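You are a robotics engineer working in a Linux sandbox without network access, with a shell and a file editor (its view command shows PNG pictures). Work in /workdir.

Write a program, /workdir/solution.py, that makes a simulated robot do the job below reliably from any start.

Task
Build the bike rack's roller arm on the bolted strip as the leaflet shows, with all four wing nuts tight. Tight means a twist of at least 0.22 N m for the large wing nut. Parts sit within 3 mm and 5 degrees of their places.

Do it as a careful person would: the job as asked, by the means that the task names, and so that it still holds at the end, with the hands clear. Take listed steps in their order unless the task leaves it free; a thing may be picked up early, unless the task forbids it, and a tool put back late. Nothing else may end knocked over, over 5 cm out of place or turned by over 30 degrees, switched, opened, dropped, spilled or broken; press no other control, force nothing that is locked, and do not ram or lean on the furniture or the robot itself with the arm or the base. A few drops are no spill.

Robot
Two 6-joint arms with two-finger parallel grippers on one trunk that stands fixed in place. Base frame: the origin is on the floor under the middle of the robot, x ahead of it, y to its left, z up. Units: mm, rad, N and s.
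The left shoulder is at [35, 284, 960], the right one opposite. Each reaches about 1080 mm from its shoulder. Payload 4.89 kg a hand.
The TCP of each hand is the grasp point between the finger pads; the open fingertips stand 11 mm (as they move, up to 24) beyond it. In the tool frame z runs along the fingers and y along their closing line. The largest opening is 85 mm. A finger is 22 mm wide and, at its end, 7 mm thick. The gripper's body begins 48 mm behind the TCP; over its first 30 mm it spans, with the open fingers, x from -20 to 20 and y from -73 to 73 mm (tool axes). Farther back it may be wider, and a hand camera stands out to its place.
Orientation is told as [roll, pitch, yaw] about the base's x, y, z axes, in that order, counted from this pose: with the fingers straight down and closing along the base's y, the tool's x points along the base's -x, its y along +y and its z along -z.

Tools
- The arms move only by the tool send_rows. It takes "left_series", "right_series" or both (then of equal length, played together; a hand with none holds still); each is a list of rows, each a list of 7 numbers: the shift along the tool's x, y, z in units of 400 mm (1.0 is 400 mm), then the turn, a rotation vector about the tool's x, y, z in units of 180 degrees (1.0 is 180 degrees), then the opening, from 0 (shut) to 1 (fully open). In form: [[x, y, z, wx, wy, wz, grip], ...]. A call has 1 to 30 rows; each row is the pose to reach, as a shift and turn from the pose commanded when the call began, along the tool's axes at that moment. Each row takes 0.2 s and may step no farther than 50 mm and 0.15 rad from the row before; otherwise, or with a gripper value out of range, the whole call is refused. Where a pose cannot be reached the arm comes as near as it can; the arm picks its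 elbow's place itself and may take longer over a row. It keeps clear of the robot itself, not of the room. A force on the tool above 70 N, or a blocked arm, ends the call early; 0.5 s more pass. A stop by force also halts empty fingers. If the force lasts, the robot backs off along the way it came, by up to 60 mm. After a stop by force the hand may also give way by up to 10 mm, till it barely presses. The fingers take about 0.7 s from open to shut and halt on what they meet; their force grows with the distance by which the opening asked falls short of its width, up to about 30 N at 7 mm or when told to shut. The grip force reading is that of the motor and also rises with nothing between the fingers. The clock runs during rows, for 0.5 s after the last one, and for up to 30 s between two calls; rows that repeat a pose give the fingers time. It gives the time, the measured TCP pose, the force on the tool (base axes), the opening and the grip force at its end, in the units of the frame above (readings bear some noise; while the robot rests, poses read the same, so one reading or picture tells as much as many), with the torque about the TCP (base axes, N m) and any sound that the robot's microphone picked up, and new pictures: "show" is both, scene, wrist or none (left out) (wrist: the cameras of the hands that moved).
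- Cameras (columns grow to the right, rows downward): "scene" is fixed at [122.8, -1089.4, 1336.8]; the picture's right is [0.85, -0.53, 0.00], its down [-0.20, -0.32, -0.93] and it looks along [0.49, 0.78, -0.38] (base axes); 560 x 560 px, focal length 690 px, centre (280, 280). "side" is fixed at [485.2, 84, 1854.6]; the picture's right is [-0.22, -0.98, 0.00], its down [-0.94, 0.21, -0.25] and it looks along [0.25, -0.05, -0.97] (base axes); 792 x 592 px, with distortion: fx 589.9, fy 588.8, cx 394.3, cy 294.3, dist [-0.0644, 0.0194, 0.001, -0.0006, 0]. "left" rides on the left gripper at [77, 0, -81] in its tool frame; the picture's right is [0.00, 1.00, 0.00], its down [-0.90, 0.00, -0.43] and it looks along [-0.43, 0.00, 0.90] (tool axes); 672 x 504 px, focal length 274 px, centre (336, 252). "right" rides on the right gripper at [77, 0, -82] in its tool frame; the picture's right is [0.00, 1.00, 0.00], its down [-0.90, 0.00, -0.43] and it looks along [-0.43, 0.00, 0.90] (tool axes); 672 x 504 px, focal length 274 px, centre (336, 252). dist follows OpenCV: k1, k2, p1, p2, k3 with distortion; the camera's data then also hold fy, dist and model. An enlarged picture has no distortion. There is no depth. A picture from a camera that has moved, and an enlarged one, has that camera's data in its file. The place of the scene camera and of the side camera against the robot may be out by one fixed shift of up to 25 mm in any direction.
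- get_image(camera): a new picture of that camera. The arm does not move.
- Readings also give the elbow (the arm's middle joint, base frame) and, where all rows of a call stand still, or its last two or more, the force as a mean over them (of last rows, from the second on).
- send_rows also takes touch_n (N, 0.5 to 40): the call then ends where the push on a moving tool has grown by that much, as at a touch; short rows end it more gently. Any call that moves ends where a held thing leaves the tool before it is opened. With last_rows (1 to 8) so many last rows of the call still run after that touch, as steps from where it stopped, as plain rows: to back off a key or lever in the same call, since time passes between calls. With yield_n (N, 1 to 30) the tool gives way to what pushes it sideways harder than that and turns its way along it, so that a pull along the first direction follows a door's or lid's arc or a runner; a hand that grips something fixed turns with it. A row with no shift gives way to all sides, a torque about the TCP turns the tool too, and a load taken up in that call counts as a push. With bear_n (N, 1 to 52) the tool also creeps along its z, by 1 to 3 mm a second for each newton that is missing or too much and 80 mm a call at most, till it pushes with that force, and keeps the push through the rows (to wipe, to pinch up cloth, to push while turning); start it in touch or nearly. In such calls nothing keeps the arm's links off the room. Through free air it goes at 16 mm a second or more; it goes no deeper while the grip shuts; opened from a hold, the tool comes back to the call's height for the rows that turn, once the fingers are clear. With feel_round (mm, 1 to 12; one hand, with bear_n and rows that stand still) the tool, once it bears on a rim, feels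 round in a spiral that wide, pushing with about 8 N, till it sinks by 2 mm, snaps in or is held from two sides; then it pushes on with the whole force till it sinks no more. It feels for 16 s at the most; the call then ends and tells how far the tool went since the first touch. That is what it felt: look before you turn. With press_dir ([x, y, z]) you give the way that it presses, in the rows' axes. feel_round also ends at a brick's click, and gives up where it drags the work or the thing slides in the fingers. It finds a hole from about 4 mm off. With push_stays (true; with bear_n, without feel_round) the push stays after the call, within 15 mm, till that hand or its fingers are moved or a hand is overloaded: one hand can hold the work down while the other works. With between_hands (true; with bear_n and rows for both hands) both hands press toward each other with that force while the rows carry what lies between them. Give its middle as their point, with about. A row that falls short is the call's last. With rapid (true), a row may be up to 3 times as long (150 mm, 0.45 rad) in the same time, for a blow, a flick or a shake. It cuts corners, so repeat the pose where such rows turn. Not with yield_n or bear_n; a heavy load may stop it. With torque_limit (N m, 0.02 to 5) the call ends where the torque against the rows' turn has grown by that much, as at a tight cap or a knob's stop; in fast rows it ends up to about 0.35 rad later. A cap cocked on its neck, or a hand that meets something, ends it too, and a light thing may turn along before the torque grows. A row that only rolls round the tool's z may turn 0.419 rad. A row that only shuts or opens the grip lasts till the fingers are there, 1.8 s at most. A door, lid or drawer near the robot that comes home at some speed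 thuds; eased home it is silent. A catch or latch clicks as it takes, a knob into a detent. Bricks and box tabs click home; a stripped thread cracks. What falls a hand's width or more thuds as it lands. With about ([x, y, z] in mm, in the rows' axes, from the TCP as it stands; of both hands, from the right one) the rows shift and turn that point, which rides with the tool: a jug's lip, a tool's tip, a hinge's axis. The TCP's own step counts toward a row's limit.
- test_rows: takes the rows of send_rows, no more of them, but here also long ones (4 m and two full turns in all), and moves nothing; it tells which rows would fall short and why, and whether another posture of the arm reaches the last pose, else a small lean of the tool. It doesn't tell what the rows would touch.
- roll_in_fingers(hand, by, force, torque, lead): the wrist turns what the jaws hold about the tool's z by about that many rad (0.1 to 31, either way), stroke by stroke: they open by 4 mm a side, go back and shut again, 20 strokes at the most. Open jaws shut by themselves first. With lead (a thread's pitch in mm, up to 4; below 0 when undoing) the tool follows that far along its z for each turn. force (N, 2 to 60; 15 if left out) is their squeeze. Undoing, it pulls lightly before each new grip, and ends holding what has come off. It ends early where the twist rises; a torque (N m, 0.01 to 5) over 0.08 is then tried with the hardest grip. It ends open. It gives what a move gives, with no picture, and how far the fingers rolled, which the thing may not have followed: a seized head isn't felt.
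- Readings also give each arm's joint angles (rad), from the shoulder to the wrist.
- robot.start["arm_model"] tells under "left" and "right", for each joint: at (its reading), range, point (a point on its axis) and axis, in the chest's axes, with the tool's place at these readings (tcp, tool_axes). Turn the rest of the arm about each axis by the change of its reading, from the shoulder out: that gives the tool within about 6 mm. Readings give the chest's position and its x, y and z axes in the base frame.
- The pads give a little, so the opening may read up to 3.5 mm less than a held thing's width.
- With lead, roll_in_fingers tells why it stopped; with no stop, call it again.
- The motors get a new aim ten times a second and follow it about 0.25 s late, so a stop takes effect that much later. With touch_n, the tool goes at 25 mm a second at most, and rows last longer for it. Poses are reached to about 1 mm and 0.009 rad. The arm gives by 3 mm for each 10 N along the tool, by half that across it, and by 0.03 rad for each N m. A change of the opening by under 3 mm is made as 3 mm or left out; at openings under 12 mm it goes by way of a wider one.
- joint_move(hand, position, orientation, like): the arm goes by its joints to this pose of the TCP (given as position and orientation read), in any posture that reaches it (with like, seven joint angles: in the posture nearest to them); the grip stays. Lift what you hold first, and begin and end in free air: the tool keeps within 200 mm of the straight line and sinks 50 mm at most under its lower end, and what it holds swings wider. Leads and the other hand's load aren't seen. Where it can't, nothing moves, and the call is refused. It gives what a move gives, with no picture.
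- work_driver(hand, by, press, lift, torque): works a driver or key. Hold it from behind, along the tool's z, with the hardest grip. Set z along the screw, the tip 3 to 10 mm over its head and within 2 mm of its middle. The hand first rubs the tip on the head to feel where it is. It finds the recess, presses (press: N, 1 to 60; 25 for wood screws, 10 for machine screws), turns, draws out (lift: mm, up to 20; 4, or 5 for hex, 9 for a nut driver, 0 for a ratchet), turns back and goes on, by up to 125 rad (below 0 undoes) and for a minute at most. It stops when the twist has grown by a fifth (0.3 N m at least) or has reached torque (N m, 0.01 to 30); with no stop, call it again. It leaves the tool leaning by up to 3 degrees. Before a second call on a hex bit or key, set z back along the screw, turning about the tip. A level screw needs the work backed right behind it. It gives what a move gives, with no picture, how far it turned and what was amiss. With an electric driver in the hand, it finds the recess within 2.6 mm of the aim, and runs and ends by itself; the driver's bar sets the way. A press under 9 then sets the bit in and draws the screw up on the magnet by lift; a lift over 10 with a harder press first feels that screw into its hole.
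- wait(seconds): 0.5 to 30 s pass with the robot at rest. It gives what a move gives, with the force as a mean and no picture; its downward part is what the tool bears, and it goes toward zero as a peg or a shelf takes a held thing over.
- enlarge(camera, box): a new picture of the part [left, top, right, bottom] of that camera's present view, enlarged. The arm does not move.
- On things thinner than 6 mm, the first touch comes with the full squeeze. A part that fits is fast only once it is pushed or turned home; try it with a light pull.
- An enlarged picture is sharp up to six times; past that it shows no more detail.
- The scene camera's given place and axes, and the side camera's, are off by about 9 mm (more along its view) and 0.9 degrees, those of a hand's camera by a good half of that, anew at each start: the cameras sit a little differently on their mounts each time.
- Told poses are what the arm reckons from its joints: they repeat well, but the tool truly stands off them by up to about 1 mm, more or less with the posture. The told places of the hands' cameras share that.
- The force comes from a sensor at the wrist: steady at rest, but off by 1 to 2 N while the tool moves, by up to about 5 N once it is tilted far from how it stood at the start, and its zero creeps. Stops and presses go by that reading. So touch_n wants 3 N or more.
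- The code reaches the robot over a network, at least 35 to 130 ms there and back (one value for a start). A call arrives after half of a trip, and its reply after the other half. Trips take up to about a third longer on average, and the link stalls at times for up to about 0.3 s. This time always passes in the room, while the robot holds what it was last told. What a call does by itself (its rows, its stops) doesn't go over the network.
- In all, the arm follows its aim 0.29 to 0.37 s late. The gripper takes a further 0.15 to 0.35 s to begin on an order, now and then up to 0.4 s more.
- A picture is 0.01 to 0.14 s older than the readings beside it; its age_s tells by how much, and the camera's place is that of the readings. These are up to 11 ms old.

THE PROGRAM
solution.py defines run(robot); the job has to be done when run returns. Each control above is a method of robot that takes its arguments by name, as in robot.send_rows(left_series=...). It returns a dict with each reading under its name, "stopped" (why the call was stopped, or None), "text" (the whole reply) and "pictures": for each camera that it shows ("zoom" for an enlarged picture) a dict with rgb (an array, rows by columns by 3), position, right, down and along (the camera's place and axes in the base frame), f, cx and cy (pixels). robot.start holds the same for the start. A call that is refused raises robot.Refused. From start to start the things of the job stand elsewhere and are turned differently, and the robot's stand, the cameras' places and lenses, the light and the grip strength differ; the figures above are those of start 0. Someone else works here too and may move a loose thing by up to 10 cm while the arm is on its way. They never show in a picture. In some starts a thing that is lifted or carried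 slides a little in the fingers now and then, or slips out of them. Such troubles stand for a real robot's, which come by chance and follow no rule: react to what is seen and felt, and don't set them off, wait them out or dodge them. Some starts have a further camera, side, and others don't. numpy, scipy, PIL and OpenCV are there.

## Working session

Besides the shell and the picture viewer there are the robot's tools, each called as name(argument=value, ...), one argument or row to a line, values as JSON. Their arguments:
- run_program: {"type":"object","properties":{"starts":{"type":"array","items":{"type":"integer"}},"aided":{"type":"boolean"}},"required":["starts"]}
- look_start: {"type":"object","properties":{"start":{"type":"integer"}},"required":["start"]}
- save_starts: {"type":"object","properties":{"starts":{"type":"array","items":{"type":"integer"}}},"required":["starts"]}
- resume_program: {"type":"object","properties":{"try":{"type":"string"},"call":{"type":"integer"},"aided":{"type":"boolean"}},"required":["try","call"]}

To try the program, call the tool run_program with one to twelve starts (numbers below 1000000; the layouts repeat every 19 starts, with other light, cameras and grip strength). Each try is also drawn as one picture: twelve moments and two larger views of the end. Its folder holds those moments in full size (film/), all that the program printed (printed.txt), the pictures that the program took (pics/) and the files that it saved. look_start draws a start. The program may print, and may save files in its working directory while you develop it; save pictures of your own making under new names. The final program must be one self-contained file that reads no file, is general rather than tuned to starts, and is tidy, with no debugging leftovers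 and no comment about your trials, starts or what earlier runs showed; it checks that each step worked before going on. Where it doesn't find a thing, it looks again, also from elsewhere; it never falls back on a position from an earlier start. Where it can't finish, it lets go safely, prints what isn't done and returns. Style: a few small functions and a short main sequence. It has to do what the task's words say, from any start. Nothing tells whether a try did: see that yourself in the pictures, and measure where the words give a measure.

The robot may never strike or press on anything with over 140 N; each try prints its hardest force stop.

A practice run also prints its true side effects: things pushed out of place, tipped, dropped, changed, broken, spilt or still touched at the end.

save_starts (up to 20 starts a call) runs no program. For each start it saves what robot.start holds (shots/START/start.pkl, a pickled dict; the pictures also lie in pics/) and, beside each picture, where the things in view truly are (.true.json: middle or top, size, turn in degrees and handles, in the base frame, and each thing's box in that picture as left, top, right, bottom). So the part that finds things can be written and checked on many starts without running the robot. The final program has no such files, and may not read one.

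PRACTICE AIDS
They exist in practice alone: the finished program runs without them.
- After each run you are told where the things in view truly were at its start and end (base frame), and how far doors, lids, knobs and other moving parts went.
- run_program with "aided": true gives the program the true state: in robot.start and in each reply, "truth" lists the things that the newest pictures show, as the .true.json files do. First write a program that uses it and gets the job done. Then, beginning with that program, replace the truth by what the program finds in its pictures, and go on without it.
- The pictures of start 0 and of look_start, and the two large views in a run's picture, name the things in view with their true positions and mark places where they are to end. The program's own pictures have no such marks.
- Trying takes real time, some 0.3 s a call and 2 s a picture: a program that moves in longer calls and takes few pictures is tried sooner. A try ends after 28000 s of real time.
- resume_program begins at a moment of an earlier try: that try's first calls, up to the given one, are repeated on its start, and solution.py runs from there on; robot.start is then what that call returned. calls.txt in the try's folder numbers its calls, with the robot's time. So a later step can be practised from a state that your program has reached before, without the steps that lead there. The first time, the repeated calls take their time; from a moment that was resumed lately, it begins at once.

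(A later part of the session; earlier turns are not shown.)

```bash
cd /workdir; cat src/1_geom.py src/4_arm.py
```

```text
"""Builds the bike rack's roller arm on its bolted strip, in the order of the leaflet.

Parts are found, and found again before each grasp and each insertion, by fitting edge models to the
pictures of the hand cameras. Poses are 4 x 4 matrices in mm; angles are in degrees.
"""
import copy
import itertools
from contextlib import suppress
from dataclasses import dataclass, field, replace
from functools import cached_property, lru_cache, partial

import cv2
import numpy as np
from scipy.spatial.transform import Rotation

# ---------------------------------------------------------------- poses

X, Y, Z = np.eye(3)
norm = np.linalg.norm


def unit(v):
    return v / norm(v, axis=-1, keepdims=True)


def turn(axis, degrees=None):
    """Rotation about an axis by degrees, or by a rotation vector."""
    return Rotation.from_rotvec(axis if degrees is None else np.radians(degrees) * np.asarray(axis)).as_matrix()


def rotvec(R):
    return Rotation.from_matrix(R).as_rotvec()


def swing(a, b):
    """The shortest rotation that takes direction a to direction b."""
    return Rotation.align_vectors([b], [a])[0].as_matrix()


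def pose(p=(0, 0, 0), R=np.eye(3)):
    T = np.eye(4)
    T[:3, :3], T[:3, 3] = R, p
    return T


def spin(axis, degrees):
    return pose(R=turn(axis, degrees))


def inv(T):
    return pose(-T[:3, :3].T @ T[:3, 3], T[:3, :3].T)


def apply(T, points):
    """Points (n x 3, or one) moved by a pose, or by each of a stack of poses."""
    origin = T[:3, 3] if T.ndim == 2 else T[:, None, :3, 3]
    return np.asarray(points, float) @ np.swapaxes(T[..., :3, :3], -1, -2) + origin


def shifted(T, by):
    T = T.copy()
    T[..., :3, 3] += by
    return T


def tilt_of(T):
    return np.degrees(np.arccos(np.clip(abs(T[..., 2, 2]), 0, 1)))


def levelled(T):
    return pose(T[:3, 3], swing(T[:3, 2], Z * np.sign(T[2, 2])) @ T[:3, :3])


def angle_between(A, B):
    return np.degrees(norm(rotvec(A[:3, :3].T @ B[:3, :3])))


# ---------------------------------------------------------------- the arms

FULL_OPENING = 85.0
DOWN = np.diag([-1.0, 1.0, -1.0])  # the tool's axes at roll, pitch and yaw zero
STRETCH_MARGIN = 5.0               # how far short of straight the arm stays
TWIST_LIMIT = 170.0                # the last joint's range, less a margin
PAD_EDGES = [((-10.5, 0, -30), (-10.5, 0, -5)), ((-6, 0, -0.2), (6, 0, -0.2)), ((11, 1.75, -35), (11, 1.75, -6)),
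             ((11, 6.8, -12), (11, 6.8, -6)), ((10, 1.5, -1.75), (10, 6, -1.75)), ((11, 1.5, -37.25), (11, 6, -37.25))]


class Mishap(Exception):
    """A step did not go as planned."""


class Slip(Mishap):
    """The held part has left the fingers."""


def fingertip(opening):
    """How far the fingertips stand beyond the TCP."""
    return 24.3 - 57 * (1 - np.cos(np.arcsin((opening / 2 - 5.9) / 57)))


def hand_boxes(opening):
    """Pads, fingers, links, body and camera, each as its x, y and z ranges in the tool's frame."""
    y, tip = opening / 2, fingertip(opening)
    finger = [((-11, 11), (y, y + 7.5), (tip - 38, tip)), ((-8, 8), (y + 7, y + 14), (tip - 44, tip - 6)),
              ((-15, 15), (y, y + 32), (-48, tip - 43)), ((-20, 20), (0, y / 2 + 51), (-66, -48)),
              ((-20, 20), (0, 71), (-102, -66))]
    body = [((-38, 38), (-38, 38), (-180, -102)), ((-54, -29), (-18, 18), (-120, -82)),
            ((65, 97), (-16, 16), (-115, -83)), ((37, 70), (-8, 8), (-128, -105))]
    return [(xs, sorted(np.multiply(ys, s)), zs) for xs, ys, zs in finger for s in (1, -1)] + body


@lru_cache(64)
def hand_points(opening, shut):
    """Points all over the hand as it shuts from one opening to the other."""
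    points = []
    for ranges in hand_boxes(opening) + hand_boxes(shut)[:2]:
        grid = np.stack(np.meshgrid(*(np.linspace(a, b, int((b - a) / 10) + 2) for a, b in ranges)), -1).reshape(-1, 3)
        points.append(grid[((grid == grid.min(0)) | (grid == grid.max(0))).any(1)])
    return np.vstack(points)


def told_axes(picture):
    return Rotation.from_matrix(np.c_[picture["right"], picture["down"], picture["along"]]).as_matrix()


class Arm:
    """One arm with its gripper and camera."""

    def __init__(self, robot, side):
        self.robot, self.side, self.asked = robot, side, FULL_OPENING
        self.shift = np.zeros(3)  # from this arm's readings to the frame that both arms share
        self.load = self.held = self.grasp = None  # the part in hand, its pose in the tool's frame, the grasp
        self.read(robot.start)
        self.measure_links(robot.start["arm_model"][side], robot.start["chest position"])
        self.calibrate(robot.start["pictures"][side])
        self.home = pose([400, 520 * np.sign(self.shoulder[1]), 1080], DOWN)  # clear of the bench and the other arm

    def measure_links(self, model, chest):
        points, axes = np.array(model["point"]), np.array(model["axis"])
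        self.shoulder, self.offset = points[0] + chest, (points[6] - points[0]) @ axes[1]
        links = np.diff(points[[0, 3, 4]], axis=0)
        self.length = norm(links - np.outer(links @ axes[1], axes[1]), axis=1).sum()
        self.wrist = abs((points[6] - points[5]) @ axes[5])
        self.hand = norm(np.cross(model["tcp"] - points[5], axes[5]))

    def calibrate(self, picture):
        """Find the camera's true place on the hand from where it sees the finger pads."""
        self.told_eye = inv(self.T) @ pose(picture["position"], told_axes(picture))
        self.lens, pads = View(picture, self.told_eye), Shape(1.0)
        for s in (1, -1):
            for a, b in (np.array(PAD_EDGES) + [0, self.width / 2, fingertip(self.width)]) * [1, s, 1]:
                pads.edge(a, b, X, X)
        guesses = [pose(z * Z, turn(Z, a)) for z in range(-18, 19, 3) for a in (-1.5, 0, 1.5)]
        T, self.calibration = best_fit(pads, guesses, self.lens, 16, [4, 4, 6, 2, 2, 2], 6)
        self.eye = inv(T) @ self.told_eye

    def read(self, reply):
        R = Rotation.from_euler("xyz", reply[self.side + "_orientation"]).as_matrix() @ DOWN
        self.T = pose(reply[self.side + "_position"] + self.shift, R)
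        self.width = reply[self.side + "_grip_width"]
        self.force, self.moment = (np.array(reply[self.side + name]) for name in ("_wrist_force", "_moment"))

    def carried(self):
        """Points of the held part, in the tool's frame."""
        return apply(self.held, self.load.shape.points) if self.load else np.zeros((0, 3))

    # Reach. These take a pose of the tool, or a stack of them.

    def joints(self, T):
        """The places of the three wrist joints, and the direction of the last joint's zero."""
        centre = T[..., :3, 3] - self.hand * T[..., :3, 2]
        x, y, _ = np.moveaxis(centre - self.shoulder, -1, 0)
        plane = np.arctan2(y, x) - np.arcsin(np.clip(self.offset / np.hypot(x, y), -1, 1))
        across = np.stack([-np.sin(plane), np.cos(plane), 0 * plane], -1)
        zero = unit(np.cross(T[..., :3, 2], across))
        bend = centre - self.wrist * zero
        return np.stack([centre, bend, bend - self.offset * across], -2), zero

    def twist(self, T):
        zero = self.joints(T)[1]
        return np.degrees(np.arctan2(-(zero * T[..., :3, 1]).sum(-1), -(zero * T[..., :3, 0]).sum(-1)))

    def spare_reach(self, T):
        return self.length - STRETCH_MARGIN - norm(self.joints(T)[0][..., 2, :] - self.shoulder, axis=-1)

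    def twisted(self, T, twist):
        return T @ spin(Z, self.twist(T) - twist)

    def drawn_in(self, T):
        """The pose, drawn toward the shoulder as far as the reach demands."""
        for _ in range(20):
            if self.spare_reach(T) >= -1:
                break
            T = shifted(T, unit((self.shoulder - T[:3, 3]) * [1, 1, 0]) * -self.spare_reach(T))
        return T

    def headroom(self, relief, T, opening, shut, margin):
        """How far the arm could sink from this pose before it came within margin of something."""
        joints = self.joints(T)[0]
        forearm = joints[2] + np.outer([0.1, 0.2, 0.3], self.shoulder - joints[2])
        return min(relief.headroom(apply(T, hand_points(round(opening), round(shut))), margin),
                   relief.headroom(np.vstack([joints, forearm]), 56) - 62)

    # Motion. These give why the arm stopped early, or None.

    def send(self, rows, **options):
        """Play rows of shift (mm), rotation vector (rad) and opening (mm)."""
        rows = np.array(rows, float) / [400, 400, 400, np.pi, np.pi, np.pi, FULL_OPENING]
        try:
            reply = self.robot.send_rows(**{self.side + "_series": rows.tolist()}, **options)
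        except self.robot.Refused as refusal:
            raise Mishap(refusal) from None
        self.read(reply)
        if self.load and (self.width < 0.5 * self.grasp.width or "left the tool" in (reply["stopped"] or "")):
            lost, self.load = self.load, None
            lost.T = self.T @ self.held
            raise Slip(f"the {lost.kind} left the fingers")
        return reply["stopped"]

    def between(self, A, B, step):
        """Poses from A to B that ease in and out and keep the last joint within its range."""
        tilt, a, b = rotvec(swing(A[:3, 2], B[:3, 2])), self.twist(A), self.twist(B)
        n = int(1.5 * norm(B[:3, 3] - A[:3, 3]) / step) + 1
        while True:
            s = np.arange(1, n + 1) / n
            poses = [self.drawn_in(self.twisted(pose(A[:3, 3] + k * (B - A)[:3, 3], turn(k * tilt) @ A[:3, :3]),
                                                a + k * (b - a))) for k in s * s * (3 - 2 * s)]
            worst = max(map(angle_between, [A] + poses, poses))
            if worst < 7.8:
                return poses
            n = int(n * worst / 7.5) + 1

    def follow(self, poses, **options):
        start = self.T
        while poses:
            steps = [inv(start) @ T for T in poses[:len(poses) // 2 if 30 < len(poses) <= 60 else 30]]
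            rows = [[*D[:3, 3], *rotvec(D[:3, :3]), self.asked] for D in steps]
            rows = list(itertools.takewhile(lambda row: norm(row[3:6]) < 2.8, rows))
            stopped = self.send(rows, **options)
            if stopped:
                return stopped
            start, poses = poses[len(rows) - 1], poses[len(rows):]
        return None

    def move(self, *targets, step=42.0):
        """Move through free air. A long way may end a little off, which a second move makes up for."""
        for way in (targets, targets[-1:]):
            poses = [self.T]
            for T in way:
                if T is way[-1] or norm((T - poses[-1])[:3, 3]) > 3 or angle_between(T, poses[-1]) > 1:
                    poses += self.between(poses[-1], T, step)
            if stopped := self.follow(poses[1:] + poses[-1:]):
                raise Mishap(stopped)
            if norm((self.T - poses[-1])[:3, 3]) < 10:
                return
        raise Mishap("the arm fell short")

    def feel(self, *legs, touch=6.0):
        """Move straight along the legs, each a target and the length of a row, till the tool touches."""
        poses = [self.T]
        for T, step in legs:
            start = poses[-1]
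            n = int(max(norm((T - start)[:3, 3]) / step, angle_between(start, T) / 3)) + 1
            D = inv(start) @ T
            poses += [start @ pose(k / n * D[:3, 3], turn(k / n * rotvec(D[:3, :3]))) for k in range(1, n + 1)]
        return self.follow(poses[1:], touch_n=touch)

    def settle(self, T, within):
        for _ in range(3):
            if norm((T - self.T)[:3, 3]) < within and angle_between(self.T, T) < 0.5 * within:
                break
            self.move(T)

    def grip(self, opening):
        self.asked = float(np.clip(opening, 0, FULL_OPENING))
        self.send([[0, 0, 0, 0, 0, 0, self.asked]] * 2)

    def take(self, part):
        """Shut the fingers on a part; they must stop at the width of the grasp."""
        opening = self.asked
        self.grip(0)
        if not -4 < self.width - self.grasp.width < 2.5:
            self.grip(opening)
            raise Mishap(f"the fingers missed the {part.kind}")
        self.load = part

    def let_go(self, opening):
        self.load = None
        self.grip(opening)

    # Pictures.

    def fingers(self, T):
        return [box(*ranges).at(T) for ranges in hand_boxes(self.width)[:6]]

    def sight(self, T):
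        """What the camera would have in view from a pose of the tool."""
        return self.lens.behind(self.fingers(T), T @ self.eye)

    def view(self, picture):
        tool = pose(self.T[:3, 3], told_axes(picture) @ self.told_eye[:3, :3].T)
        return View(picture, tool @ self.eye, self.fingers(tool))

    def enlarge(self, low, high):
        return self.robot.enlarge(camera=self.side, box=np.rint([*low, *high]).astype(int).tolist())["pictures"]["zoom"]

    def look(self, points, border):
        """A picture that is enlarged to show the points with a border (mm) around them."""
        uv = self.sight(self.T).project(np.vstack([points + border * d for d in (X, -X, Y, -Y)]))
        low, high, whole = uv.min(0).clip(0, self.lens.size), uv.max(0).clip(0, self.lens.size), self.lens.size
        half = whole * np.clip(((high - low) / whole).max(), 0.2, 1) / 2
        middle = np.clip((low + high) / 2, half, whole - half)
        return self.view(self.enlarge(middle - half, middle + half))

    def look_wide(self):
        """A sharp picture of all that lies clear of the fingers, put together from four enlarged ones."""
        size = np.array([4, 3]) * min(round(0.195 * self.lens.f), self.lens.size[0] // 8)
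        corner = np.array([self.lens.size[0] // 2 - size[0], 0])
        tiles = [self.enlarge(corner + size * at, corner + size * at + size) for at in ((0, 0), (1, 0), (0, 1), (1, 1))]
        a, b, c, d = (np.asarray(tile["rgb"], np.float32)[..., :3] + 1 for tile in tiles)
        top, bottom = (np.hstack([l, r * np.median(l[:, -2:] / r[:, :2], (0, 1))]) for l, r in ((a, b), (c, d)))
        rgb = np.vstack([top, bottom * np.median(top[-2:] / bottom[:2], (0, 1))])
        return self.view(dict(tiles[0], rgb=rgb))
```

```bash
cd /workdir; cat src/3_parts.py src/5_bench.py src/6_find.py
```

```text
# ---------------------------------------------------------------- the kit

BOLT_Y = (141.5, 45.0, -45.0, -141.5)  # along the strip
BOLT_TOP, COVER_TOP, BOARD, PITCH = 119.3, 107.0, 15.0, 1.25
NUT_ENTRY = 2.1  # how far a nut sinks over the tip of its bolt before the thread takes
HOLES = [(0, y) for y in BOLT_Y]
WING = [(7.7, 2.9), (12.9, 4.6), (19.7, 13.2), (19.7, 20.35), (15.85, 23.2), (11.6, 21.7), (6.5, 10.0)]
HALF_FORK = [(18.8, 66), (-30, 66), (-84.8, 54), (-84.8, 36), (-40, 28), (-22.4, 14)]


def disc(radius, height, hole, sides=40, bevel=0.0):
    return Shape().add(ring(radius, sides), 0, height, bevel=bevel).drill(hole, 0, height)


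def wing_nut():
    shape = Shape(1.0).add(ring(8.25, 32), 0, 11.7, bevel=0.6).drill(4.2, 0, 11.7)
    for s in (1, -1):
        shape.add(WING, -2, 2, pose(R=np.c_[s * Y, Z, s * X]))
    return shape


def tyre_fork():
    half, prong = np.array(HALF_FORK), np.array([(-19, 66), *HALF_FORK[1:], (-19, 14)])
    outline = np.vstack([half, (-19.2, 0), half[::-1] * [1, -1]])
    pieces = [rectangle(19, 66), prong, prong[::-1] * [1, -1]]
    return Shape(2.5).add(outline, 0, BOARD, pieces=pieces).drill(4.7, 0, BOARD, HOLES[1:3])


def bolted_strip():
    shape = Shape(3.0).add(rectangle(19, 166.5), 0, BOARD)
    shape.edges = shape.edges[(shape.edges[:, 2] > BOARD - 1) | (abs(shape.edges[:, 1]) < 135)]
    for place in HOLES:
        shape.add(ring(4, 12, place), BOLT_TOP - 21.6, BOLT_TOP - 1.5)
    return shape


@lru_cache(None)
def bolt_tips(ys):
    shape = Shape(1.0).drill(3, BOLT_TOP, BOLT_TOP, [(0, y) for y in ys])
    for y in ys:
        shape.add(ring(4, 24, (0, y)), BOLT_TOP - 21.6, BOLT_TOP - 1.5)
    return shape


@lru_cache(None)
def bolt_in_cover(y, washer):
    """A bolt's tip with the cover around it, and with or without its washer."""
    shape = Shape(3.0).add(rectangle(19, 166.5), COVER_TOP - BOARD, COVER_TOP)
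    shape.edges = shape.edges[abs(shape.edges[:, 1] - y) < 40]
    shape.step, top = 1.0, COVER_TOP + 3 * washer
    if washer:
        shape.add(ring(11.4, 40, (0, y)), COVER_TOP, top)
    shape.drill(5.05 if washer else 4.7, top, top, [(0, y)]).drill(3, BOLT_TOP, BOLT_TOP, [(0, y)])
    return shape.add(ring(4, 24, (0, y)), top, BOLT_TOP - 1.5)


SHAPE = dict(flange=disc(24.9, 8, 4.65, bevel=0.5), roller=disc(16.95, 60, 5.6, bevel=0.1),
             spacer=disc(20.05, 31, 4.6, sides=8), washer=disc(11.4, 3, 5.05, bevel=0.1),
             cover=Shape(3.0).add(rectangle(19, 166.5), 0, BOARD).drill(4.7, 0, BOARD, HOLES),
             fork=tyre_fork(), nut=wing_nut())
STRIP, BOARDS = bolted_strip(), ("fork", "cover")
BOLTS = [prism(ring(4, 12, place), BOARD, BOLT_TOP) for place in HOLES]
SPINS = dict(flange=24, roller=24, washer=24, spacer=8, nut=2, cover=2, fork=1)  # like poses about the hole

# The leaflet's steps: the part, the places along the strip, the height of the seat.
# The inner nuts come first, because the cover rests on the spacers.
OUTER, INNER = BOLT_Y[::3], BOLT_Y[1:3]
LEAFLET = [("flange", OUTER, 15), ("roller", OUTER, 23), ("flange", OUTER, 83), ("spacer", INNER, 15),
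           ("fork", [0], 46), ("spacer", INNER, 61), ("cover", [0], 92), ("washer", BOLT_Y, 107),
           ("nut", INNER + OUTER, 110)]

# The mat and what is fixed to it, about the middle of the strip.
BENCH_HEIGHT = 750.0  # a first guess for the search
MAT_X, MAT_Y, TABLE, LEAFLET_FOOT, WALL = (-185, 135), (-460, 460), -12.0, 140, 260
DOOR = (150, 540)  # beyond this corner the door's handle stands out
CARD = prism([(LEAFLET_FOOT - 2, TABLE), (WALL, TABLE), (WALL, 290), (244, 290)], -228, 228).at(spin(X, 90))  # the leaflet
MAT_SIDES = [box((x, x + 0.1), MAT_Y, (TABLE, 0)) for x in MAT_X] + [box(MAT_X, (y, y + 0.1), (TABLE, 0)) for y in MAT_Y]
PEGS = [(0, -235 - 55 * k) for k in range(4)]
RESTS = [("cover", (100, 0, 12)), ("fork", (104, 330, 12))] + [("washer", (*peg, 12)) for peg in PEGS]
FIXTURES = ([box((-32, 32), (s * 135, s * 179), (0, 12)) for s in (1, -1)]
            + [box((73, 127), (s * 81, s * 99), (0, 12)) for s in (1, -1)]
            + [box((17, 124), (330 + s * 36, 330 + s * 54), (0, 12)) for s in (1, -1)]
            + [prism(ring(r, 12, peg), 0, top) for peg in PEGS for r, top in ((9, 12), (2.7, 20))])


@lru_cache(None)
def symmetries(kind):
    """The moves of a part that leave it looking the same."""
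    height = 2 * SHAPE[kind].centre[2]
    flips = [np.eye(4)] + [pose(height * Z, turn(X, 180))] * (kind != "nut")
    return np.array([flip @ spin(Z, 360 * k / SPINS[kind]) for flip in flips for k in range(SPINS[kind])])


# ---------------------------------------------------------------- the bench and what lies on it

@dataclass(eq=False)
class Part:
    kind: str
    T: np.ndarray
    share: float = 0.6  # how well the last picture bore it out
    moves: int = 0      # how often it was set down elsewhere
    misses: list = field(default_factory=list)  # the tool's poses in which taking it went wrong

    @property
    def shape(self):
        return SHAPE[self.kind]

    @property
    def centre(self):
        return apply(self.T, self.shape.centre)

    @property
    def points(self):
        return apply(self.T, self.shape.points)


SEATS = [Part(kind, pose([0, y, z])) for kind, ys, z in LEAFLET for y in ys]  # in the strip's frame


class Relief:
    """A height map of the bench with the given solids on it."""
    CELL, XS, YS = 2.0, np.arange(-340, 340, 2.0), np.arange(-760, 760, 2.0)

    def __init__(self, frame, solids):
        self.frame, self.grown = frame, {}
        x, y = np.meshgrid(self.XS, self.YS, indexing="ij")
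        self.top = np.where((MAT_X[0] <= x) & (x <= MAT_X[1]) & (abs(y) <= MAT_Y[1]), 0, TABLE).astype(np.float32)
        leaflet = (x > LEAFLET_FOOT) & (abs(y) < 225)
        self.top[leaflet] = np.minimum(TABLE + (x[leaflet] - LEAFLET_FOOT) * 2.75, 280)
        self.top[(x > WALL) | ((x > DOOR[0]) & (y > DOOR[1]))] = 2000
        for solid in solids:
            corners = apply(inv(frame), solid.corners)
            outline, cover = cv2.convexHull(self.cells(corners, 16)[:, ::-1].copy()), np.zeros(self.top.shape, np.uint8)
            cv2.fillConvexPoly(cover, outline, 1, shift=4)
            np.maximum(self.top, corners[:, 2].max(), out=self.top, where=cover > 0)

    def cells(self, points, fine=1):
        cells = (points[..., :2] - [self.XS[0], self.YS[0]]) / self.CELL
        return np.rint(cells.clip(0, np.array(self.top.shape) - 1) * fine).astype(np.int32)

    def headroom(self, points, margin=0):
        """The least height of the points over whatever lies under them or within margin to the side."""
        n = 2 * round(margin / self.CELL) + 1
        if n not in self.grown:
            self.grown[n] = (cv2.dilate if n > 0 else cv2.erode)(self.top, np.ones((abs(n), abs(n)), np.uint8))
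        points = apply(inv(self.frame), points)
        cells = self.cells(points)
        return (points[..., 2] - self.grown[n][cells[..., 0], cells[..., 1]]).min(-1)

    def rested(self, shape, T, eye):
        """The pose, moved along the line of sight till the shape rests on the bench."""
        ray = apply(T, shape.centre) - eye
        return shifted(T, -self.headroom(apply(T, shape.points)) * ray / ray[2])


class Bench:
    """What is known of the bench: its level frame, the loose strip, the parts and other things."""

    def __init__(self, frame, arms):
        self.frame, self.strip, self.arms = frame, frame, arms
        self.loose, self.mounted, self.clutter = [Part(kind, frame @ pose(p)) for kind, p in RESTS], [], []
        self.screwed = []   # for each nut on its bolt, the arm that turned it and the tool's last pose
        self.phantoms = []  # places where a close look showed no part after all

    def lacks(self, kind):
        known = sum(part.kind == kind and part.share > SURE for part in self.loose + self.mounted)
        return known < sum(seat.kind == kind for seat in SEATS)

    def on_seat(self, part):
        """Whether what was taken for a loose part is in truth one that has been mounted."""
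        return any(seat.kind == part.kind and norm(part.centre - apply(self.strip, seat.centre)) < 10 for seat in self.mounted)

    def note(self, part):
        """Enter a part in the list, in place of whatever was thought to lie there."""
        self.loose = [old for old in self.loose if old.kind != part.kind or norm(old.centre - part.centre) > 14] + [part]
        self.clutter = [thing for thing in self.clutter if norm((thing.centre - part.centre)[:2]) > 35]

    def things(self, without=None):
        """The solids of all parts, which hide what lies behind them."""
        loose = [solid for part in self.loose if part is not without for solid in part.shape.at(part.T)]
        return loose + [solid for part in self.mounted for solid in part.shape.at(self.strip @ part.T)]

    def bolts(self):
        return [bolt.at(self.strip) for bolt in BOLTS]

    def fixtures(self):
        return [f.at(self.frame) for f in FIXTURES] + [STRIP.solids[0].at(self.strip)] + self.bolts()

    def relief(self, without=None, finished=False, under=np.inf):
        """The bench's heights as they are, or with the whole roller arm built, or only of what reaches under a height."""
        to_come = [solid for seat in SEATS * finished for solid in seat.shape.at(self.strip @ seat.T)]
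        solids = self.fixtures() + self.things(without) + self.clutter + to_come
        return Relief(self.frame, [solid for solid in solids if solid.corners[:, 2].min() < under])

    def ground(self, height=-np.inf):
        """What loose parts may rest on: the low fixtures, and the fork and the cover where they lie under that height."""
        boards = [solid for part in self.loose if part.kind in BOARDS for solid in part.shape.at(part.T)]
        boards += [solid for part in self.mounted if part.kind in BOARDS for solid in part.shape.at(self.strip @ part.T)]
        low = [f.at(self.frame) for f in FIXTURES + STRIP.solids[:1] if f.corners[:, 2].max() <= BOARD]
        return Relief(self.frame, low + [solid for solid in boards if solid.corners[:, 2].max() < height + 6])


# ---------------------------------------------------------------- finding parts

SEEN, SURE = 0.45, 0.58  # shares of a part's edges that a picture bears out
STEADY, LOOSE = [3, 3, 0.7, 1, 1, 10], [3, 3, 2, 8, 8, 10]  # slack for a part that lies flat, or anyhow
# The directions in a part that may point up when it lies on its side.
SIDES = dict(roller=[X], spacer=[X], nut=[X, turn(Z, 18.5) @ X, turn(Z, -18.5) @ X, turn(Y, 27.5) @ X])


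@lru_cache(None)
def attitudes(kind, anyhow):
    """The ways a kind of part may be turned: as it rests on the flat, or anyhow."""
    step = dict(spacer=11.25, nut=15, fork=4, cover=1.5).get(kind, 360)
    spins = np.arange(0, 360 / SPINS[kind] if step < 360 else 1, step)
    if kind in BOARDS:
        return [turn(Z, a) for a in spins]
    if anyhow:
        return [turn(Z, a) @ turn(Y, tilt) @ turn(Z, b) for tilt in range(10, dict(nut=180, washer=60).get(kind, 91), 16)
                for a in np.linspace(0, 360, round(22 * np.sin(np.radians(tilt))) + 2)[1:] for b in spins]
    return [turn(Z, a) for a in spins] + [turn(Z, a) @ swing(up, Z) for up in SIDES.get(kind, ())
                                          for a in range(0, 360 if kind == "nut" else 180, 10)]


def guesses_at(bench, kind, eye, spot, anyhow):
    """Poses in which a part resting on the bench would be seen in front of the spot."""
    shape, ground = SHAPE[kind], bench.ground(spot[2] - 10 * (kind in BOARDS))
    anchors = [(*hole, BOARD) for hole in dict(fork=HOLES[1:3], cover=HOLES).get(kind, [])] or [shape.centre]
    return [ground.rested(shape, pose(spot - R @ anchor, R), eye) for R in attitudes(kind, anyhow) for anchor in anchors]


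def rests_near(part):
    """The poses in which the part could rest on the flat with about its present heading, the nearest first."""
    poses = []
    for up in [Z, *SIDES.get(part.kind, ())]:
        ups = (part.T @ symmetries(part.kind))[:, :3, :3] @ up
        poses.append(pose(part.centre, swing(ups[ups[:, 2].argmax()], Z)) @ pose(-part.centre) @ part.T)
    return sorted(poses, key=partial(angle_between, part.T))


def refit(bench, part, view, radius):
    """Fit a loose part anew within radius of where it was; gives the pose and its share."""
    shape, view = part.shape, view.behind(bench.things(part) + bench.bolts())
    yaws = dict(spacer=(0, -12, 12), nut=(0, -12, 12), fork=(0, -4, 4), cover=(0, -1.5, 1.5)).get(part.kind, (0,))
    starts = [part.T] + [T for T in rests_near(part) if 5 < angle_between(T, part.T) < 42]
    guesses = [pose(part.centre) @ spin(Z, a) @ pose(-part.centre) @ T for a in yaws for T in starts]
    T, share = best_fit(shape, guesses, view, radius, LOOSE, 2 + len(starts), least=0.4, all_round=True)
    flat = rests_near(Part(part.kind, T))[0]
    if angle_between(flat, T) < 14:
        flat = bench.ground(apply(T, shape.points)[:, 2].min()).rested(shape, flat, view.T[:3, 3])
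        flat, its_share = fit(shape, flat, view, STEADY, least=0.4, all_round=True)
        if its_share > 0.75 * share:
            return flat, its_share
    return T, share


def identify(bench, view, spot, kinds, thorough):
    """The part that is seen in front of a spot of the mat's plane, or None."""
    astray = abs(apply(inv(bench.frame), spot)[1]) > MAT_Y[1] + 55  # among things that are no part of the kit
    best, most = None, SURE + 0.1 if astray else SEEN
    for anyhow in (False, True)[:1 + (thorough and not astray)]:
        for kind in kinds:
            if anyhow and most > SURE and kind != best.kind:
                continue
            guesses = guesses_at(bench, kind, view.T[:3, 3], spot, anyhow)
            radius, slack = dict(flange=28, roller=34, spacer=24, nut=24).get(kind, 14), LOOSE if anyhow else STEADY
            T, share = best_fit(SHAPE[kind], guesses, view, radius, slack, 4 + 8 * anyhow, least=0.8, all_round=True)
            if share - 0.05 * anyhow > most:
                best, most = Part(kind, T, share), share
    return best


class EdgeMap:
    """The edges on the bench that nothing known accounts for, seen from above."""
    XS, YS = np.arange(-228, 245, 1.0), np.arange(-640, 500, 1.0)

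    def __init__(self, view, frame):
        self.frame, self.eye = frame, apply(inv(frame), view.T[:3, 3])
        top, seen = view.top_view(np.log(cv2.GaussianBlur(view.light, (0, 0), 1) + 0.004), frame, self.XS, self.YS)
        g = (cv2.Sobel(top, cv2.CV_32F, 1, 0) + 1j * cv2.Sobel(top, cv2.CV_32F, 0, 1)) / 8
        energy = (abs(g) ** 2).mean(2) + 1e-9
        self.direction = (g * g).mean(2) / energy
        self.strength = np.clip((np.sqrt(energy) - 0.1) / 0.15, 0, 1) * seen
        self.erase([CARD.at(frame)])
        self.erase([side.at(frame) for side in MAT_SIDES], 5)

    def erase(self, solids, pen=10):
        for solid in solids:
            rays = apply(inv(self.frame), solid.corners) - self.eye
            flat = self.eye + rays * (self.eye[2] / np.maximum(-rays[:, 2:], 20))
            blot(self.strength, flat[:, 1::-1] - [self.YS[0], self.XS[0]], pen)

    def busiest(self):
        """The spot with the most edges of all directions around it, and their amount."""
        def near(values):
            return cv2.GaussianBlur(cv2.resize(values, None, fx=1 / 3, fy=1 / 3, interpolation=cv2.INTER_AREA), (0, 0), 3.5)

        aligned = self.strength * self.direction
        amount = near(self.strength) - np.hypot(near(aligned.real.copy()), near(aligned.imag.copy()))
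        i, j = np.unravel_index(amount.argmax(), amount.shape)
        return apply(self.frame, [self.XS[3 * i + 1], self.YS[3 * j + 1], 0]), amount[i, j]


def take_stock(bench, view):
    """Bring the list of loose parts, and of other things in the way, up to date with a view."""
    for part in list(bench.loose):
        if view.behind(bench.things(part)).screened(part.points).mean() < 0.4:
            found = Part(part.kind, *refit(bench, part, view, 5))
            if found.share < SEEN:
                bench.loose.remove(part)
            elif found.share > part.share or norm(found.centre - part.centre) > 3:
                part.T, part.share = found.T, found.share
    bench.clutter = [thing for thing in bench.clutter if view.screened(thing.centre[None])[0]]
    edges, ground = EdgeMap(view, bench.frame), bench.ground()
    edges.erase(bench.fixtures() + bench.things() + view.screens)
    for _ in range(30):
        spot, amount = edges.busiest()
        if amount < 0.045:
            break
        kinds = [kind for kind in SHAPE if bench.lacks(kind)]
        uneven = ground.headroom(spot[None], 36) < ground.headroom(spot[None], -36) - 5
        part = identify(bench, view.behind(bench.things()), spot, kinds, uneven)
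        unknown = prism(ring(16, 12), 0, 45).at(pose(spot))
        if part:
            part.T, part.share = refit(bench, part, view, 2)
            bench.loose.append(part)
        else:
            bench.clutter.append(unknown)
        edges.erase(part.shape.at(part.T) if part else [unknown])


def fallen_on_bolts(bench, view, kind):
    """Parts of a kind fitted to the places where they would rest if they had fallen onto a bolt."""
    for seat in SEATS[len(bench.mounted):]:
        if seat.kind == kind:
            T = shifted(bench.strip @ seat.T, (BOLT_TOP - NUT_ENTRY - seat.T[2, 3]) * (kind == "nut") * Z)
            guesses = [T @ spin(Z, a) for a in range(0, 180 if kind == "nut" else 45 if kind == "spacer" else 1, 15)]
            yield Part(kind, *best_fit(seat.shape, guesses, view, 3, [1, 1, 0.7, 1, 1, 8], least=0.6, all_round=True))


@lru_cache(None)
def tumbles(kind):
    """The ways a board may be turned once it has fallen."""
    if kind == "cover":
        return [turn(Z, a) @ turn(X, b) @ turn(Y, c) for a in range(-24, 25, 3) for b in (-16, 0, 16) for c in range(0, 180, 15)]
    return [turn(Z, a) @ turn(Y, tilt) @ turn(Z, b - a) for tilt in range(0, 91, 18)
            for a in np.linspace(0, 360, round(20 * np.sin(np.radians(tilt))) + 2)[1:] for b in range(0, 360, 10)]


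def sharpened(shape, T, view, steps, ignored):
    """A rough pose made better by searching ever finer turns (degrees) and distances around it."""
    for spread in (1, 0.5, 0.25):
        centre = apply(T, shape.centre)
        near = [pose(centre + (view.T[:3, 3] - centre) * nearer * spread, turn(np.radians(steps) * k * spread)) @ pose(-centre) @ T
                for nearer in (-0.035, 0, 0.035) for k in itertools.product((-1, 0, 1), repeat=3)]
        T = (search(shape, near, view, 16 * spread, 1, ignored * (spread > 0.3)) + [T])[0]
    return T


def fallen_boards(bench, view, kind):
    """Fits of a board that leans or stands on edge: the fork amid the unknown things, the cover along the strip."""
    shape, eye, known = SHAPE[kind], view.T[:3, 3], bench.fixtures() + bench.things()
    relief, ignored = Relief(bench.frame, known), known + [solid.at(bench.frame) for solid in MAT_SIDES + [CARD]]
    feet = [foot for foot in (thing.corners[:12].mean(0) for thing in bench.clutter)
            if norm((foot - eye)[:2]) < 330 and abs(apply(inv(bench.frame), foot)[1]) < MAT_Y[1]]
    if kind == "cover":
        spots, radius, steps, least = apply(bench.frame, [(35, 0, z) for z in (20, 65, 110)]), 85, (8, 9, 1.5), 0.9
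    elif feet:
        foot = np.mean(feet, 0)
        spots, radius, steps, least = foot + np.outer((25, 60), eye - foot) / (eye - foot)[2], 60, (9, 9, 4), 0.6
    else:
        return
    guesses = [pose(spot, bench.frame[:3, :3] @ R) @ pose(-shape.centre) for R in tumbles(kind) for spot in spots]
    clear = view.behind(bench.things())
    for T in search(shape, guesses, view, radius, 24, ignored):
        T = sharpened(shape, T, clear, steps, ignored)
        part = Part(kind, *fit(shape, T, clear, [3, 3, 8, 6, 6, 3], least=least, all_round=True))
        rests = relief.headroom(part.points, -4) > -8 and relief.headroom(part.points, 6) < 8
        if rests and (kind == "fork" or part.share > 0.76):  # the cover's straight edges are easily mistaken
            yield part


def search_odd_places(bench, view, kind):
    """Look for a missing part on the boards, on and at the bolts and pegs, and anyhow where something unknown was seen."""
    ground, clear = bench.ground(np.inf), view.behind(bench.things())
    tops = apply(bench.frame, [(x, y, 0) for x in range(-75, 126, 25) for y in range(-400, 401, 25)])
    spots = [(spot, False) for spot in tops[ground.headroom(tops[:, None]) < 1 - BOARD]]
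    spots += [(spot, True) for spot in apply(bench.frame, [(*place, 0) for place in HOLES + PEGS])]
    spots = [(spot - ground.headroom(spot[None]) * Z, anyhow) for spot, anyhow in spots]
    spots += [(thing.corners[:12].mean(0), True) for thing in bench.clutter]
    found = [identify(bench, clear, spot, [kind], anyhow) for spot, anyhow in spots
             if not clear.screened(spot[None] + 4 * Z)[0]] + list(fallen_on_bolts(bench, clear, kind))
    found += fallen_boards(bench, view, kind) if kind in BOARDS else []
    known = bench.phantoms + [part.centre for part in bench.loose if part.share > SURE]
    found = [part for part in found if part and part.share > SURE - 0.03 and not bench.on_seat(part)
             and all(norm(part.centre - place) > 7 for place in known)]
    return max(found, key=lambda part: part.share, default=None)


def rough_bench(view):
    """The bench's frame from the pattern of strip, cleats and cover on the mat, and how well it matches."""
    red = np.log(view.tone[..., 0] ** 2 / view.tone[..., 1])
    x, y = np.meshgrid(np.arange(-60, 119, 3.0), np.arange(-225, 226, 3.0), indexing="ij")
    pattern = ((abs(abs(x - 50) - 50) < 20) & (abs(y) < 167)) | ((abs(x) < 32) & (abs(abs(y) - 160) < 21))
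    xs, ys, matches = np.arange(-360, 420, 3.0), np.arange(-600, 600, 3.0), []
    grain = np.random.default_rng(0).uniform(0, 0.02, (len(xs), len(ys))).astype(np.float32)
    for yaw in np.arange(-24, 25, 1.5):
        frame = pose([750, 0, BENCH_HEIGHT + 20], turn(Z, yaw))
        top, seen = view.top_view(red, frame, xs, ys)
        top = np.where(seen, top, np.median(top[seen])) + grain
        match = cv2.matchTemplate(top, pattern.astype(np.float32), cv2.TM_CCOEFF_NORMED)
        i, j = np.unravel_index(match.argmax(), match.shape)
        matches.append((frame @ pose([xs[i] - x[0, 0], ys[j] - y[0, 0], -20]), match.max()))
    return max(matches, key=lambda entry: entry[1])


def exact_bench(view, rough):
    """The bench's level frame, from the edges of the strip, its bolts and the cover."""
    shape = bolted_strip().add(rectangle(19, 166.5, (100, 0)), 12, 27).drill(4.7, 12, 27, np.add(HOLES, (100, 0)))
    guesses = [rough @ pose(z * Z, turn(Z, a)) for a in (-1.5, 0, 1.5) for z in range(-24, 25, 6)]
    T, share = best_fit(shape, guesses, view, 24, [4, 4, 8, 0.15, 0.15, 1.5], 6)
    return levelled(T), share
```

```bash
cd /workdir; cat src/7_plan.py
```

```text
# ---------------------------------------------------------------- choosing grasps

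BLOCKED = np.inf
CLEARANCE = 0.5  # of the fingertips over the mat

ENDWISE = [np.c_[-way * Y, way * Z, -X] for way in (1, -1)]  # axes of a tool that shuts along a part's hole
WING_SPAN, WING_TIPS = 39.8, [[(x, y, z) for x in (-2, 2) for z in (14, 19.5)] for y in (19.7, -19.7)]


@dataclass(eq=False)
class Grasp:
    T: np.ndarray        # the tool's pose in the part's frame
    contact: np.ndarray  # the point between the pads, in the part's frame
    width: float
    cost: float = 0.0
    mounts: bool = True  # whether the part can go onto its bolt in this grasp
    lands: bool = False  # whether a fingertip must touch down to reach the part
    play: float = 14.0   # by how much the fingers open wider than the part, where there is room


@dataclass
class Plan:
    """How an arm takes a part, and whether it goes to its seat or is first set down in one of the goal poses."""
    cost: float = BLOCKED
    part: Part = None
    arm: Arm = None
    grasp: Grasp = None
    tool: np.ndarray = None
    opening: float = FULL_OPENING
    goals: np.ndarray = None


def cheapest(plans):
    return min(plans, key=lambda plan: plan.cost, default=Plan())


def grasp_of(width, contact, depth, lean, azimuth=0, **more):
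    """A grasp that leans about its closing line, with the pads' lowest corner depth below the contact."""
    sin, cos = abs(np.sin(np.radians(lean))), np.cos(np.radians(lean))
    aside = min(abs(lean) / 25, 1) * max(0, 11 - depth)
    on_pad = [-np.sign(lean) * aside, 0, fingertip(width) - (depth - (11 - aside) * sin) / cos]
    R = turn(Z, azimuth) @ turn(Y, lean) @ DOWN
    return Grasp(pose(contact - R @ on_pad, R), np.array(contact, float), width, **more)


def pinch_of(width, contact, R, past, cost):
    """A grasp that serves only to move a part; the fingertips reach so far past the contact."""
    return Grasp(pose(contact - (fingertip(width) - past) * R[:, 2], R), np.array(contact, float), width, cost, False)


def fallen_grasps(width, height):
    """Grasps for a round part that is on its side or leans: across its middle, or by its two faces."""
    return ([pinch_of(width, height / 2 * Z, turn(Y, lean) @ DOWN, 6, 20) for lean in (-90, -75, -60, 60, 75, 90)]
            + [pinch_of(height, (width / 2 - 6, 0, height / 2), R, 6, 50) for R in ENDWISE])


def board_grasps(kind):
    """Grasps across a board near its middle; and, for one that has fallen, by its two faces or across a prong."""
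    width, x, ys = dict(fork=(40.3, -1.3, [0]), cover=(38, 0, [0, 25, 50]))[kind]
    rims = dict(fork=[(11, 0, 0), (-10, 58, 90), (-77, 45, 180)], cover=[(11, 0, 0), (11, 70, 0)])[kind]
    return ([grasp_of(width, (x, y, 7.5), depth, lean, azimuth, cost=cost + 1.2 * y)
             for y in ys for depth, cost in ((12, 0), (6, 30))
             for lean in (0, -8, 8, -16, 16, -24, 24, -32, 32, -42, 42) for azimuth in (90, -90)]
            + [pinch_of(BOARD, (*rim, 7.5), turn(Z, azimuth + lean) @ R, 8, 20 + 0.4 * abs(rim[1]))
               for *rim, azimuth in rims for lean in (0, -25, 25, -50, 50) for R in ENDWISE]
            + [grasp_of(34.2, (-55, 45.6, 7.5), 6, lean, azimuth, cost=40, mounts=False)
               for lean in (0, -20, 20) for azimuth in (0, 180) if kind == "fork"])


@lru_cache(None)
def grasps(kind):
    leans = (0, -15, 15, -30, 30, -45, 45)
    if kind in BOARDS:
        return board_grasps(kind)
    if kind == "nut":
        return ([grasp_of(16.5, 8 * Z, 4.5, lean, 90, mounts=not lean) for lean in leans[:5]]
                + [pinch_of(11.7, (5.8, 0, 5.85), R, 2.5, 10) for R in ENDWISE])
    if kind == "washer":
        return ([grasp_of(24, 1.5 * Z, 4.5, lean) for lean in leans[:5]]
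                + [grasp_of(24, 2.2 * Z, 1.4, lean, cost=40, lands=True, play=7) for lean in leans[:5]]
                + fallen_grasps(24, 3))
    width, height, level, depth = dict(flange=(50, 8, 5.6, 4), roller=(34.5, 60, 45, 15), spacer=(37, 31, 24, 9))[kind]
    return [grasp_of(width, level * Z, depth, lean) for lean in leans] + fallen_grasps(width, height)


def by_wings(part, relief, way, lean, aside, lag):
    """A grasp of a nut's wing tips that reaches as low as it can and follows their slope to within lag."""
    (x, y, z), contact = way * part.T[:3, 1], 16.8 * Z
    slope = np.degrees(np.arcsin(np.clip(z, -1, 1)))
    roll = np.clip(slope - np.clip(slope, -lag, lag), -40, 40)
    tool = pose(apply(part.T, contact), turn(Z, np.degrees(np.arctan2(-x, y))) @ turn(X, roll))
    tool = tool @ grasp_of(WING_SPAN, 0 * Z, 10, lean).T @ pose(aside * X)
    lacking = max(0, CLEARANCE - relief.headroom(apply(tool, hand_points(WING_SPAN + 10, WING_SPAN))))
    tool = tool @ pose(lacking / tool[2, 2] * Z)
    on_pads = apply(inv(tool) @ part.T, WING_TIPS)
    overlap = np.minimum(fingertip(WING_SPAN) - on_pads[..., 2], 11 - abs(on_pads[..., 0])).max(1).min()
    shallow = max(0, 4 - overlap)
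    cost = 3 * shallow ** 2 + 10 * max(0, abs(slope - roll) - 4) + 0.06 * lean ** 2 + abs(aside)
    holds = overlap > 0 and abs(slope - roll) < 14
    return Grasp(inv(part.T) @ tool, contact, WING_SPAN, cost if holds else BLOCKED, False, lacking * shallow > 0)


def wing_grasps(part, relief):
    return [min((by_wings(part, relief, way, lean, aside, lag) for aside in (0, -4, 4, -8, 8) for lag in (4, 8, 13)),
                key=lambda grasp: grasp.cost) for lean in (0, -12, 12, -24, 24) for way in (1, -1) if part.kind == "nut"]


def strain(arm, tools, rise, twist=0.0):
    """What speaks against each of the tool's poses, from which it must be able to rise so far."""
    spare = np.minimum(arm.spare_reach(tools), arm.spare_reach(shifted(tools, rise * Z)))
    turned, tilt = arm.twist(tools), np.degrees(np.arccos(np.clip(-tools[:, 2, 2], -1, 1)))
    cost = (0.25 * tilt + 0.008 * tilt ** 2 + 0.05 * abs(turned - twist) + 0.6 * (12 - spare).clip(0)
            + 0.05 * (-100 * tools[:, 2, 0]).clip(0) ** 1.5)  # a low camera sees badly
    far = tools[:, 1, 3] * np.sign(arm.shoulder[1]) < -330
    return np.where((spare < 0) | (abs(turned) > TWIST_LIMIT - 4) | (tilt > 75) | far, BLOCKED, cost)


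def doubts(part, tools):
    """What speaks against each of the tool's poses because one like it has missed the part."""
    return sum(100 * (abs(tools[:, :3, 1] @ T[:3, 1]) > 0.9) * (tools[:, :3, 2] @ T[:3, 2] > 0.85) for T in part.misses)


def best_pose(arm, grasp, tools, costs, relief, short=1.5, per_mm=10.0):
    """The cheapest of the tool's poses with room for the hand, which may stop up to short above the pose."""
    best = Plan()
    for i in np.argsort(costs):
        if costs[i] + grasp.cost >= best.cost:
            break
        for play, margin, extra in ((14, 6, 0), (10, 2, 15), (6, 0, 70)):
            opening = min(grasp.width + min(play, grasp.play), FULL_OPENING)
            lacking = max(0, CLEARANCE - arm.headroom(relief, tools[i], opening, grasp.width, margin))
            cost = costs[i] + grasp.cost + extra + per_mm * lacking
            if lacking <= short and cost < best.cost:
                best = Plan(cost, None, arm, grasp, shifted(tools[i], lacking * Z), opening)
    return best


def best_pick(arm, grasp, part, relief):
    """The pads may meet the part a little askew."""
    askew = (0, 3, 6, 10, 14) if part.kind in BOARDS else (0, 7, 12) if tilt_of(part.T) > 3 else (0,)
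    angles, alike = np.unique([askew, np.negative(askew)]), symmetries(part.kind)
    across = unit(np.cross(grasp.T[:3, 1], Z)) if grasp.mounts else grasp.T[:3, 0]
    rolled = np.array([pose(grasp.contact) @ spin(across, a) @ pose(-grasp.contact) @ grasp.T for a in angles])
    tools = (part.T @ alike[:, None] @ rolled).reshape(-1, 4, 4)
    costs = strain(arm, tools, 20) + doubts(part, tools) + np.tile(2 * abs(angles), len(alike))
    return best_pose(arm, grasp, tools, costs, relief, 1.5 if grasp.mounts else 0.6)


def all_picks(bench, part, relief):
    plans = [best_pick(arm, grasp, part, relief) for arm in bench.arms for grasp in grasps(part.kind)]
    for grasp, arm in itertools.product(wing_grasps(part, relief), bench.arms):
        tools = (part.T @ grasp.T)[None]
        plans.append(best_pose(arm, grasp, tools, strain(arm, tools, 20) + doubts(part, tools), relief, 0.6))
    return sorted((plan for plan in plans if plan.cost < BLOCKED), key=lambda plan: plan.cost)


def best_place(arm, grasp, held, goals, relief, short=7):
    """Where the tool sets a part down in one of the goal poses, or lets it go up to short above."""
    tools = goals @ inv(held)
    return best_pose(arm, grasp, tools, strain(arm, tools, 15), relief, short, 8)


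def best_mount(bench, arm, grasp, held, seat, relief):
    """Where the tool lets go of a part on its bolts."""
    alike = turns(24) if seat.kind == "nut" else symmetries(seat.kind)
    tools, height = bench.strip @ seat.T @ alike @ inv(held), BOLT_TOP - seat.T[2, 3]
    costs = strain(arm, tools, height + 4, 160 if seat.kind == "nut" else 0)
    if seat.kind == "nut":
        costs[arm.twist(tools) < 140] = BLOCKED
    return best_pose(arm, grasp, tools, costs, relief, max(height - 7, 0), 0.4)


@lru_cache(None)
def turns(n):
    return np.array([spin(Z, 360 * k / n) for k in range(n)])


def cramped(relief, spots):
    """What speaks against each of these spots on the mat as a place for a part that is to be taken again."""
    x, y, _ = apply(inv(relief.frame), spots).T
    inside = (MAT_X[0] + 30 < x) & (x < MAT_X[1] - 25) & (abs(y) < MAT_Y[1] - 50)
    tests = ((32, 1), (44, 1), (44, 14), (60, 14), (90, 40))  # how far around, and from what height on, things count
    return np.where(inside, sum(11 * (relief.headroom(spots[:, None], far) < -height) for far, height in tests), BLOCKED)


def free_spots(bench, part, near):
    """Places on the mat that will stay free, each with its cost; the roomy ones and those near a point come first."""
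    relief = bench.relief(part, finished=True)
    spots = apply(bench.frame, [(x, y, 0) for x in range(MAT_X[0] + 35, MAT_X[1] - 30, 22)
                                for y in range(MAT_Y[0] + 60, MAT_Y[1] - 55, 25)])
    spots = spots[relief.headroom(spots[:, None], 32) > -1]
    costs, chosen = 0.1 * norm(spots - near, axis=1) + cramped(relief, spots), []
    for i in np.argsort(costs):
        if len(chosen) < 8 and all(norm(spots[i] - other) > 60 for other, _ in chosen):
            chosen.append((spots[i], costs[i]))
    return chosen


@lru_cache(None)
def resting_turns(kind):
    """Sets of attitudes to set a part down in, the best first.

    It may be let go at a slant, from which it rights itself; or else on its side, or about to fall on it."""
    if kind == "nut":
        wings_to_robot = [spin(Z, 180 + a) for a in range(-60, 61, 20)]
        return [[S @ spin(Y, tilt) @ flip for tilt in tilts for S in headings for flip in symmetries("nut")]
                for tilts, headings in (((0, 24), turns(24)), ((90,), wings_to_robot), ((120,), wings_to_robot))]
    slants = dict(spacer=(30, 90), roller=(12, 90)).get(kind, (25, 45))
    return [turns(24)] + [[S @ spin(axis, tilt) for axis in [Y] + [X] * (kind == "fork") for tilt in (slant, -slant)
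                           for S in turns(24)] for slant in slants]


def resting_at(shape, attitude, spot):
    return shifted(attitude, spot - apply(attitude, shape.centre) * [1, 1, 0] - apply(attitude, shape.points)[:, 2].min() * Z)


def resting_goals(bench, part, near, attitudes_there):
    """For each place with room, the poses of a part in these attitudes there, and the cost of the place.

    A board's own supports come first."""
    shape, relief, level = part.shape, bench.relief(part), pose(R=bench.frame[:3, :3])
    supports = [(apply(bench.frame, p + shape.centre * [1, 1, 0]), 0) for kind, p in RESTS[:2] if kind == part.kind]
    for spot, cost in supports + free_spots(bench, part, near):
        goals = np.array([resting_at(shape, level @ T, spot) for T in attitudes_there])
        roomy = relief.headroom(apply(goals, shape.points), 24 * (part.kind in BOARDS)) > -1
        if roomy.any():
            yield goals[roomy], cost


def plan_direct(bench, part, seat, relief):
    """The best way to take a part straight to its seat."""
    plans = []
    for arm, grasp in itertools.product(bench.arms, grasps(part.kind)):
        mount = best_mount(bench, arm, grasp, inv(grasp.T), seat, relief) if grasp.mounts else Plan()
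        if mount.cost < cheapest(plans).cost:
            plans.append(best_pick(arm, grasp, part, relief))
            plans[-1].cost, plans[-1].part = plans[-1].cost + mount.cost, part
    return cheapest(plans)


def plan_relay(bench, part, seat, relief):
    """The best way to set a part down elsewhere, so that it gets nearer to going onto its seat."""
    near = (part.centre + 2 * apply(bench.strip, seat.T[:3, 3] if seat else np.zeros(3))) / 3
    picks, best = all_picks(bench, part, relief), Plan()
    for rank, attitudes_there in enumerate(resting_turns(part.kind) if picks else ()):
        for goals, extra in resting_goals(bench, part, near, attitudes_there):
            extra += 50 + rank * (170 + 150 * part.moves)
            if seat and rank == 0:
                extra += plan_direct(bench, Part(part.kind, goals[0]), seat, relief).cost
            for pick in itertools.takewhile(lambda pick: pick.cost + extra < best.cost, picks):
                cost = pick.cost + extra + best_place(pick.arm, pick.grasp, inv(pick.grasp.T), goals, relief).cost
                best = cheapest([best, replace(pick, cost=cost, part=part, goals=goals)])
    return best


def plan_shove(bench, part):
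    """The best way to push a part out into the open with shut fingers; its goal is the tool's last pose."""
    foot, top = part.points[:, 2].min(), part.points[:, 2].max()
    relief, low = bench.relief(part), bench.relief(part, under=top + 2)
    leans = [np.eye(4)] + [spin([*axis, 0], lean) for lean in (9, 22, 38) for axis in ring(1, 8)]
    tools = np.array([lean @ S @ pose(fingertip(0) * Z, DOWN) for lean in leans for S in turns(12)])
    tools[:, 2, 3] += foot + 1.2 - apply(tools, hand_points(0, 0))[..., 2].min(1)
    below, best = np.r_[part.centre[:2], 0], Plan()
    for way, length in itertools.product(np.c_[ring(1, 20), np.zeros(20)], (45, 85, 130, 190)):
        steps = np.linspace(0, length, max(9, length // 14))[:, None] * way
        extra = 0.1 * length + 3 * cramped(relief, below + steps[-1:] + bench.frame[2, 3] * Z)[0]
        if extra >= best.cost or low.headroom(np.vstack(part.points + steps[2:, None]), -4) < -1.5:
            continue
        starts = shifted(tools, below + (((part.points - below) @ way).min() - 17) * way)
        for arm in bench.arms:
            costs = np.maximum(strain(arm, starts, 20), strain(arm, shifted(starts, steps[-1]), 20))
            costs += extra + doubts(part, starts)
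            for i in itertools.takewhile(lambda i: costs[i] < best.cost, np.argsort(costs)):
                if all(arm.headroom(relief, shifted(starts[i], step), 0, 0, 2) > 0 for step in steps):
                    best = Plan(costs[i], part, arm, None, starts[i], 0, shifted(starts[i], steps[-1]))
    return best


def plan_among(bench, parts, seat):
    """The best next move toward filling a seat with one of these parts; the nearer ones are preferred."""
    best, parts = Plan(), sorted(parts, key=lambda part: norm(part.centre - apply(bench.strip, seat.centre)))
    for planner, good_enough in ((plan_direct, 90), (plan_relay, BLOCKED)):
        for nearer, part in enumerate(parts):
            plan = planner(bench, part, seat, bench.relief(part))
            plan.cost += 6 * nearer + 20 * len(part.misses) + 20 * part.moves + 600 * max(0, SURE - part.share)
            best = cheapest([best, plan])
        if best.cost < good_enough:
            return best
    return cheapest(plan_shove(bench, part) for part in parts if part.kind not in BOARDS and part.share > SURE)


def plan_for(bench, seat):
    """The best next move toward filling a seat. A part that lies on the roller arm, or in its way, comes first."""
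    parts = [part for part in bench.loose if part.kind == seat.kind]
    strays = [part for part in parts if len(part.misses) < 4 and part.share > SURE
              and bench.relief(part, True).headroom(part.points * [1, 1, 0] + bench.frame[2, 3] * Z) < -40]
    plan = plan_among(bench, strays, seat)
    return plan if plan.part else plan_among(bench, parts, seat)


def plan_clearing(bench):
    """A move for a part that the growing roller arm would shut in; it has no part if there is none."""
    for part in bench.loose:
        x, y, _ = apply(inv(bench.frame), part.centre)
        near = part.kind in ("spacer", "nut") and abs(x + 20) < 110 and abs(y) < 300
        if near and part.share > SURE and len(part.misses) + part.moves < 2:
            now, later = (cheapest(all_picks(bench, part, bench.relief(part, finished))) for finished in (False, True))
            if later.cost > min(now.cost + 25, 100) and (plan := plan_relay(bench, part, None, bench.relief(part))).part:
                return plan
    return Plan()
```

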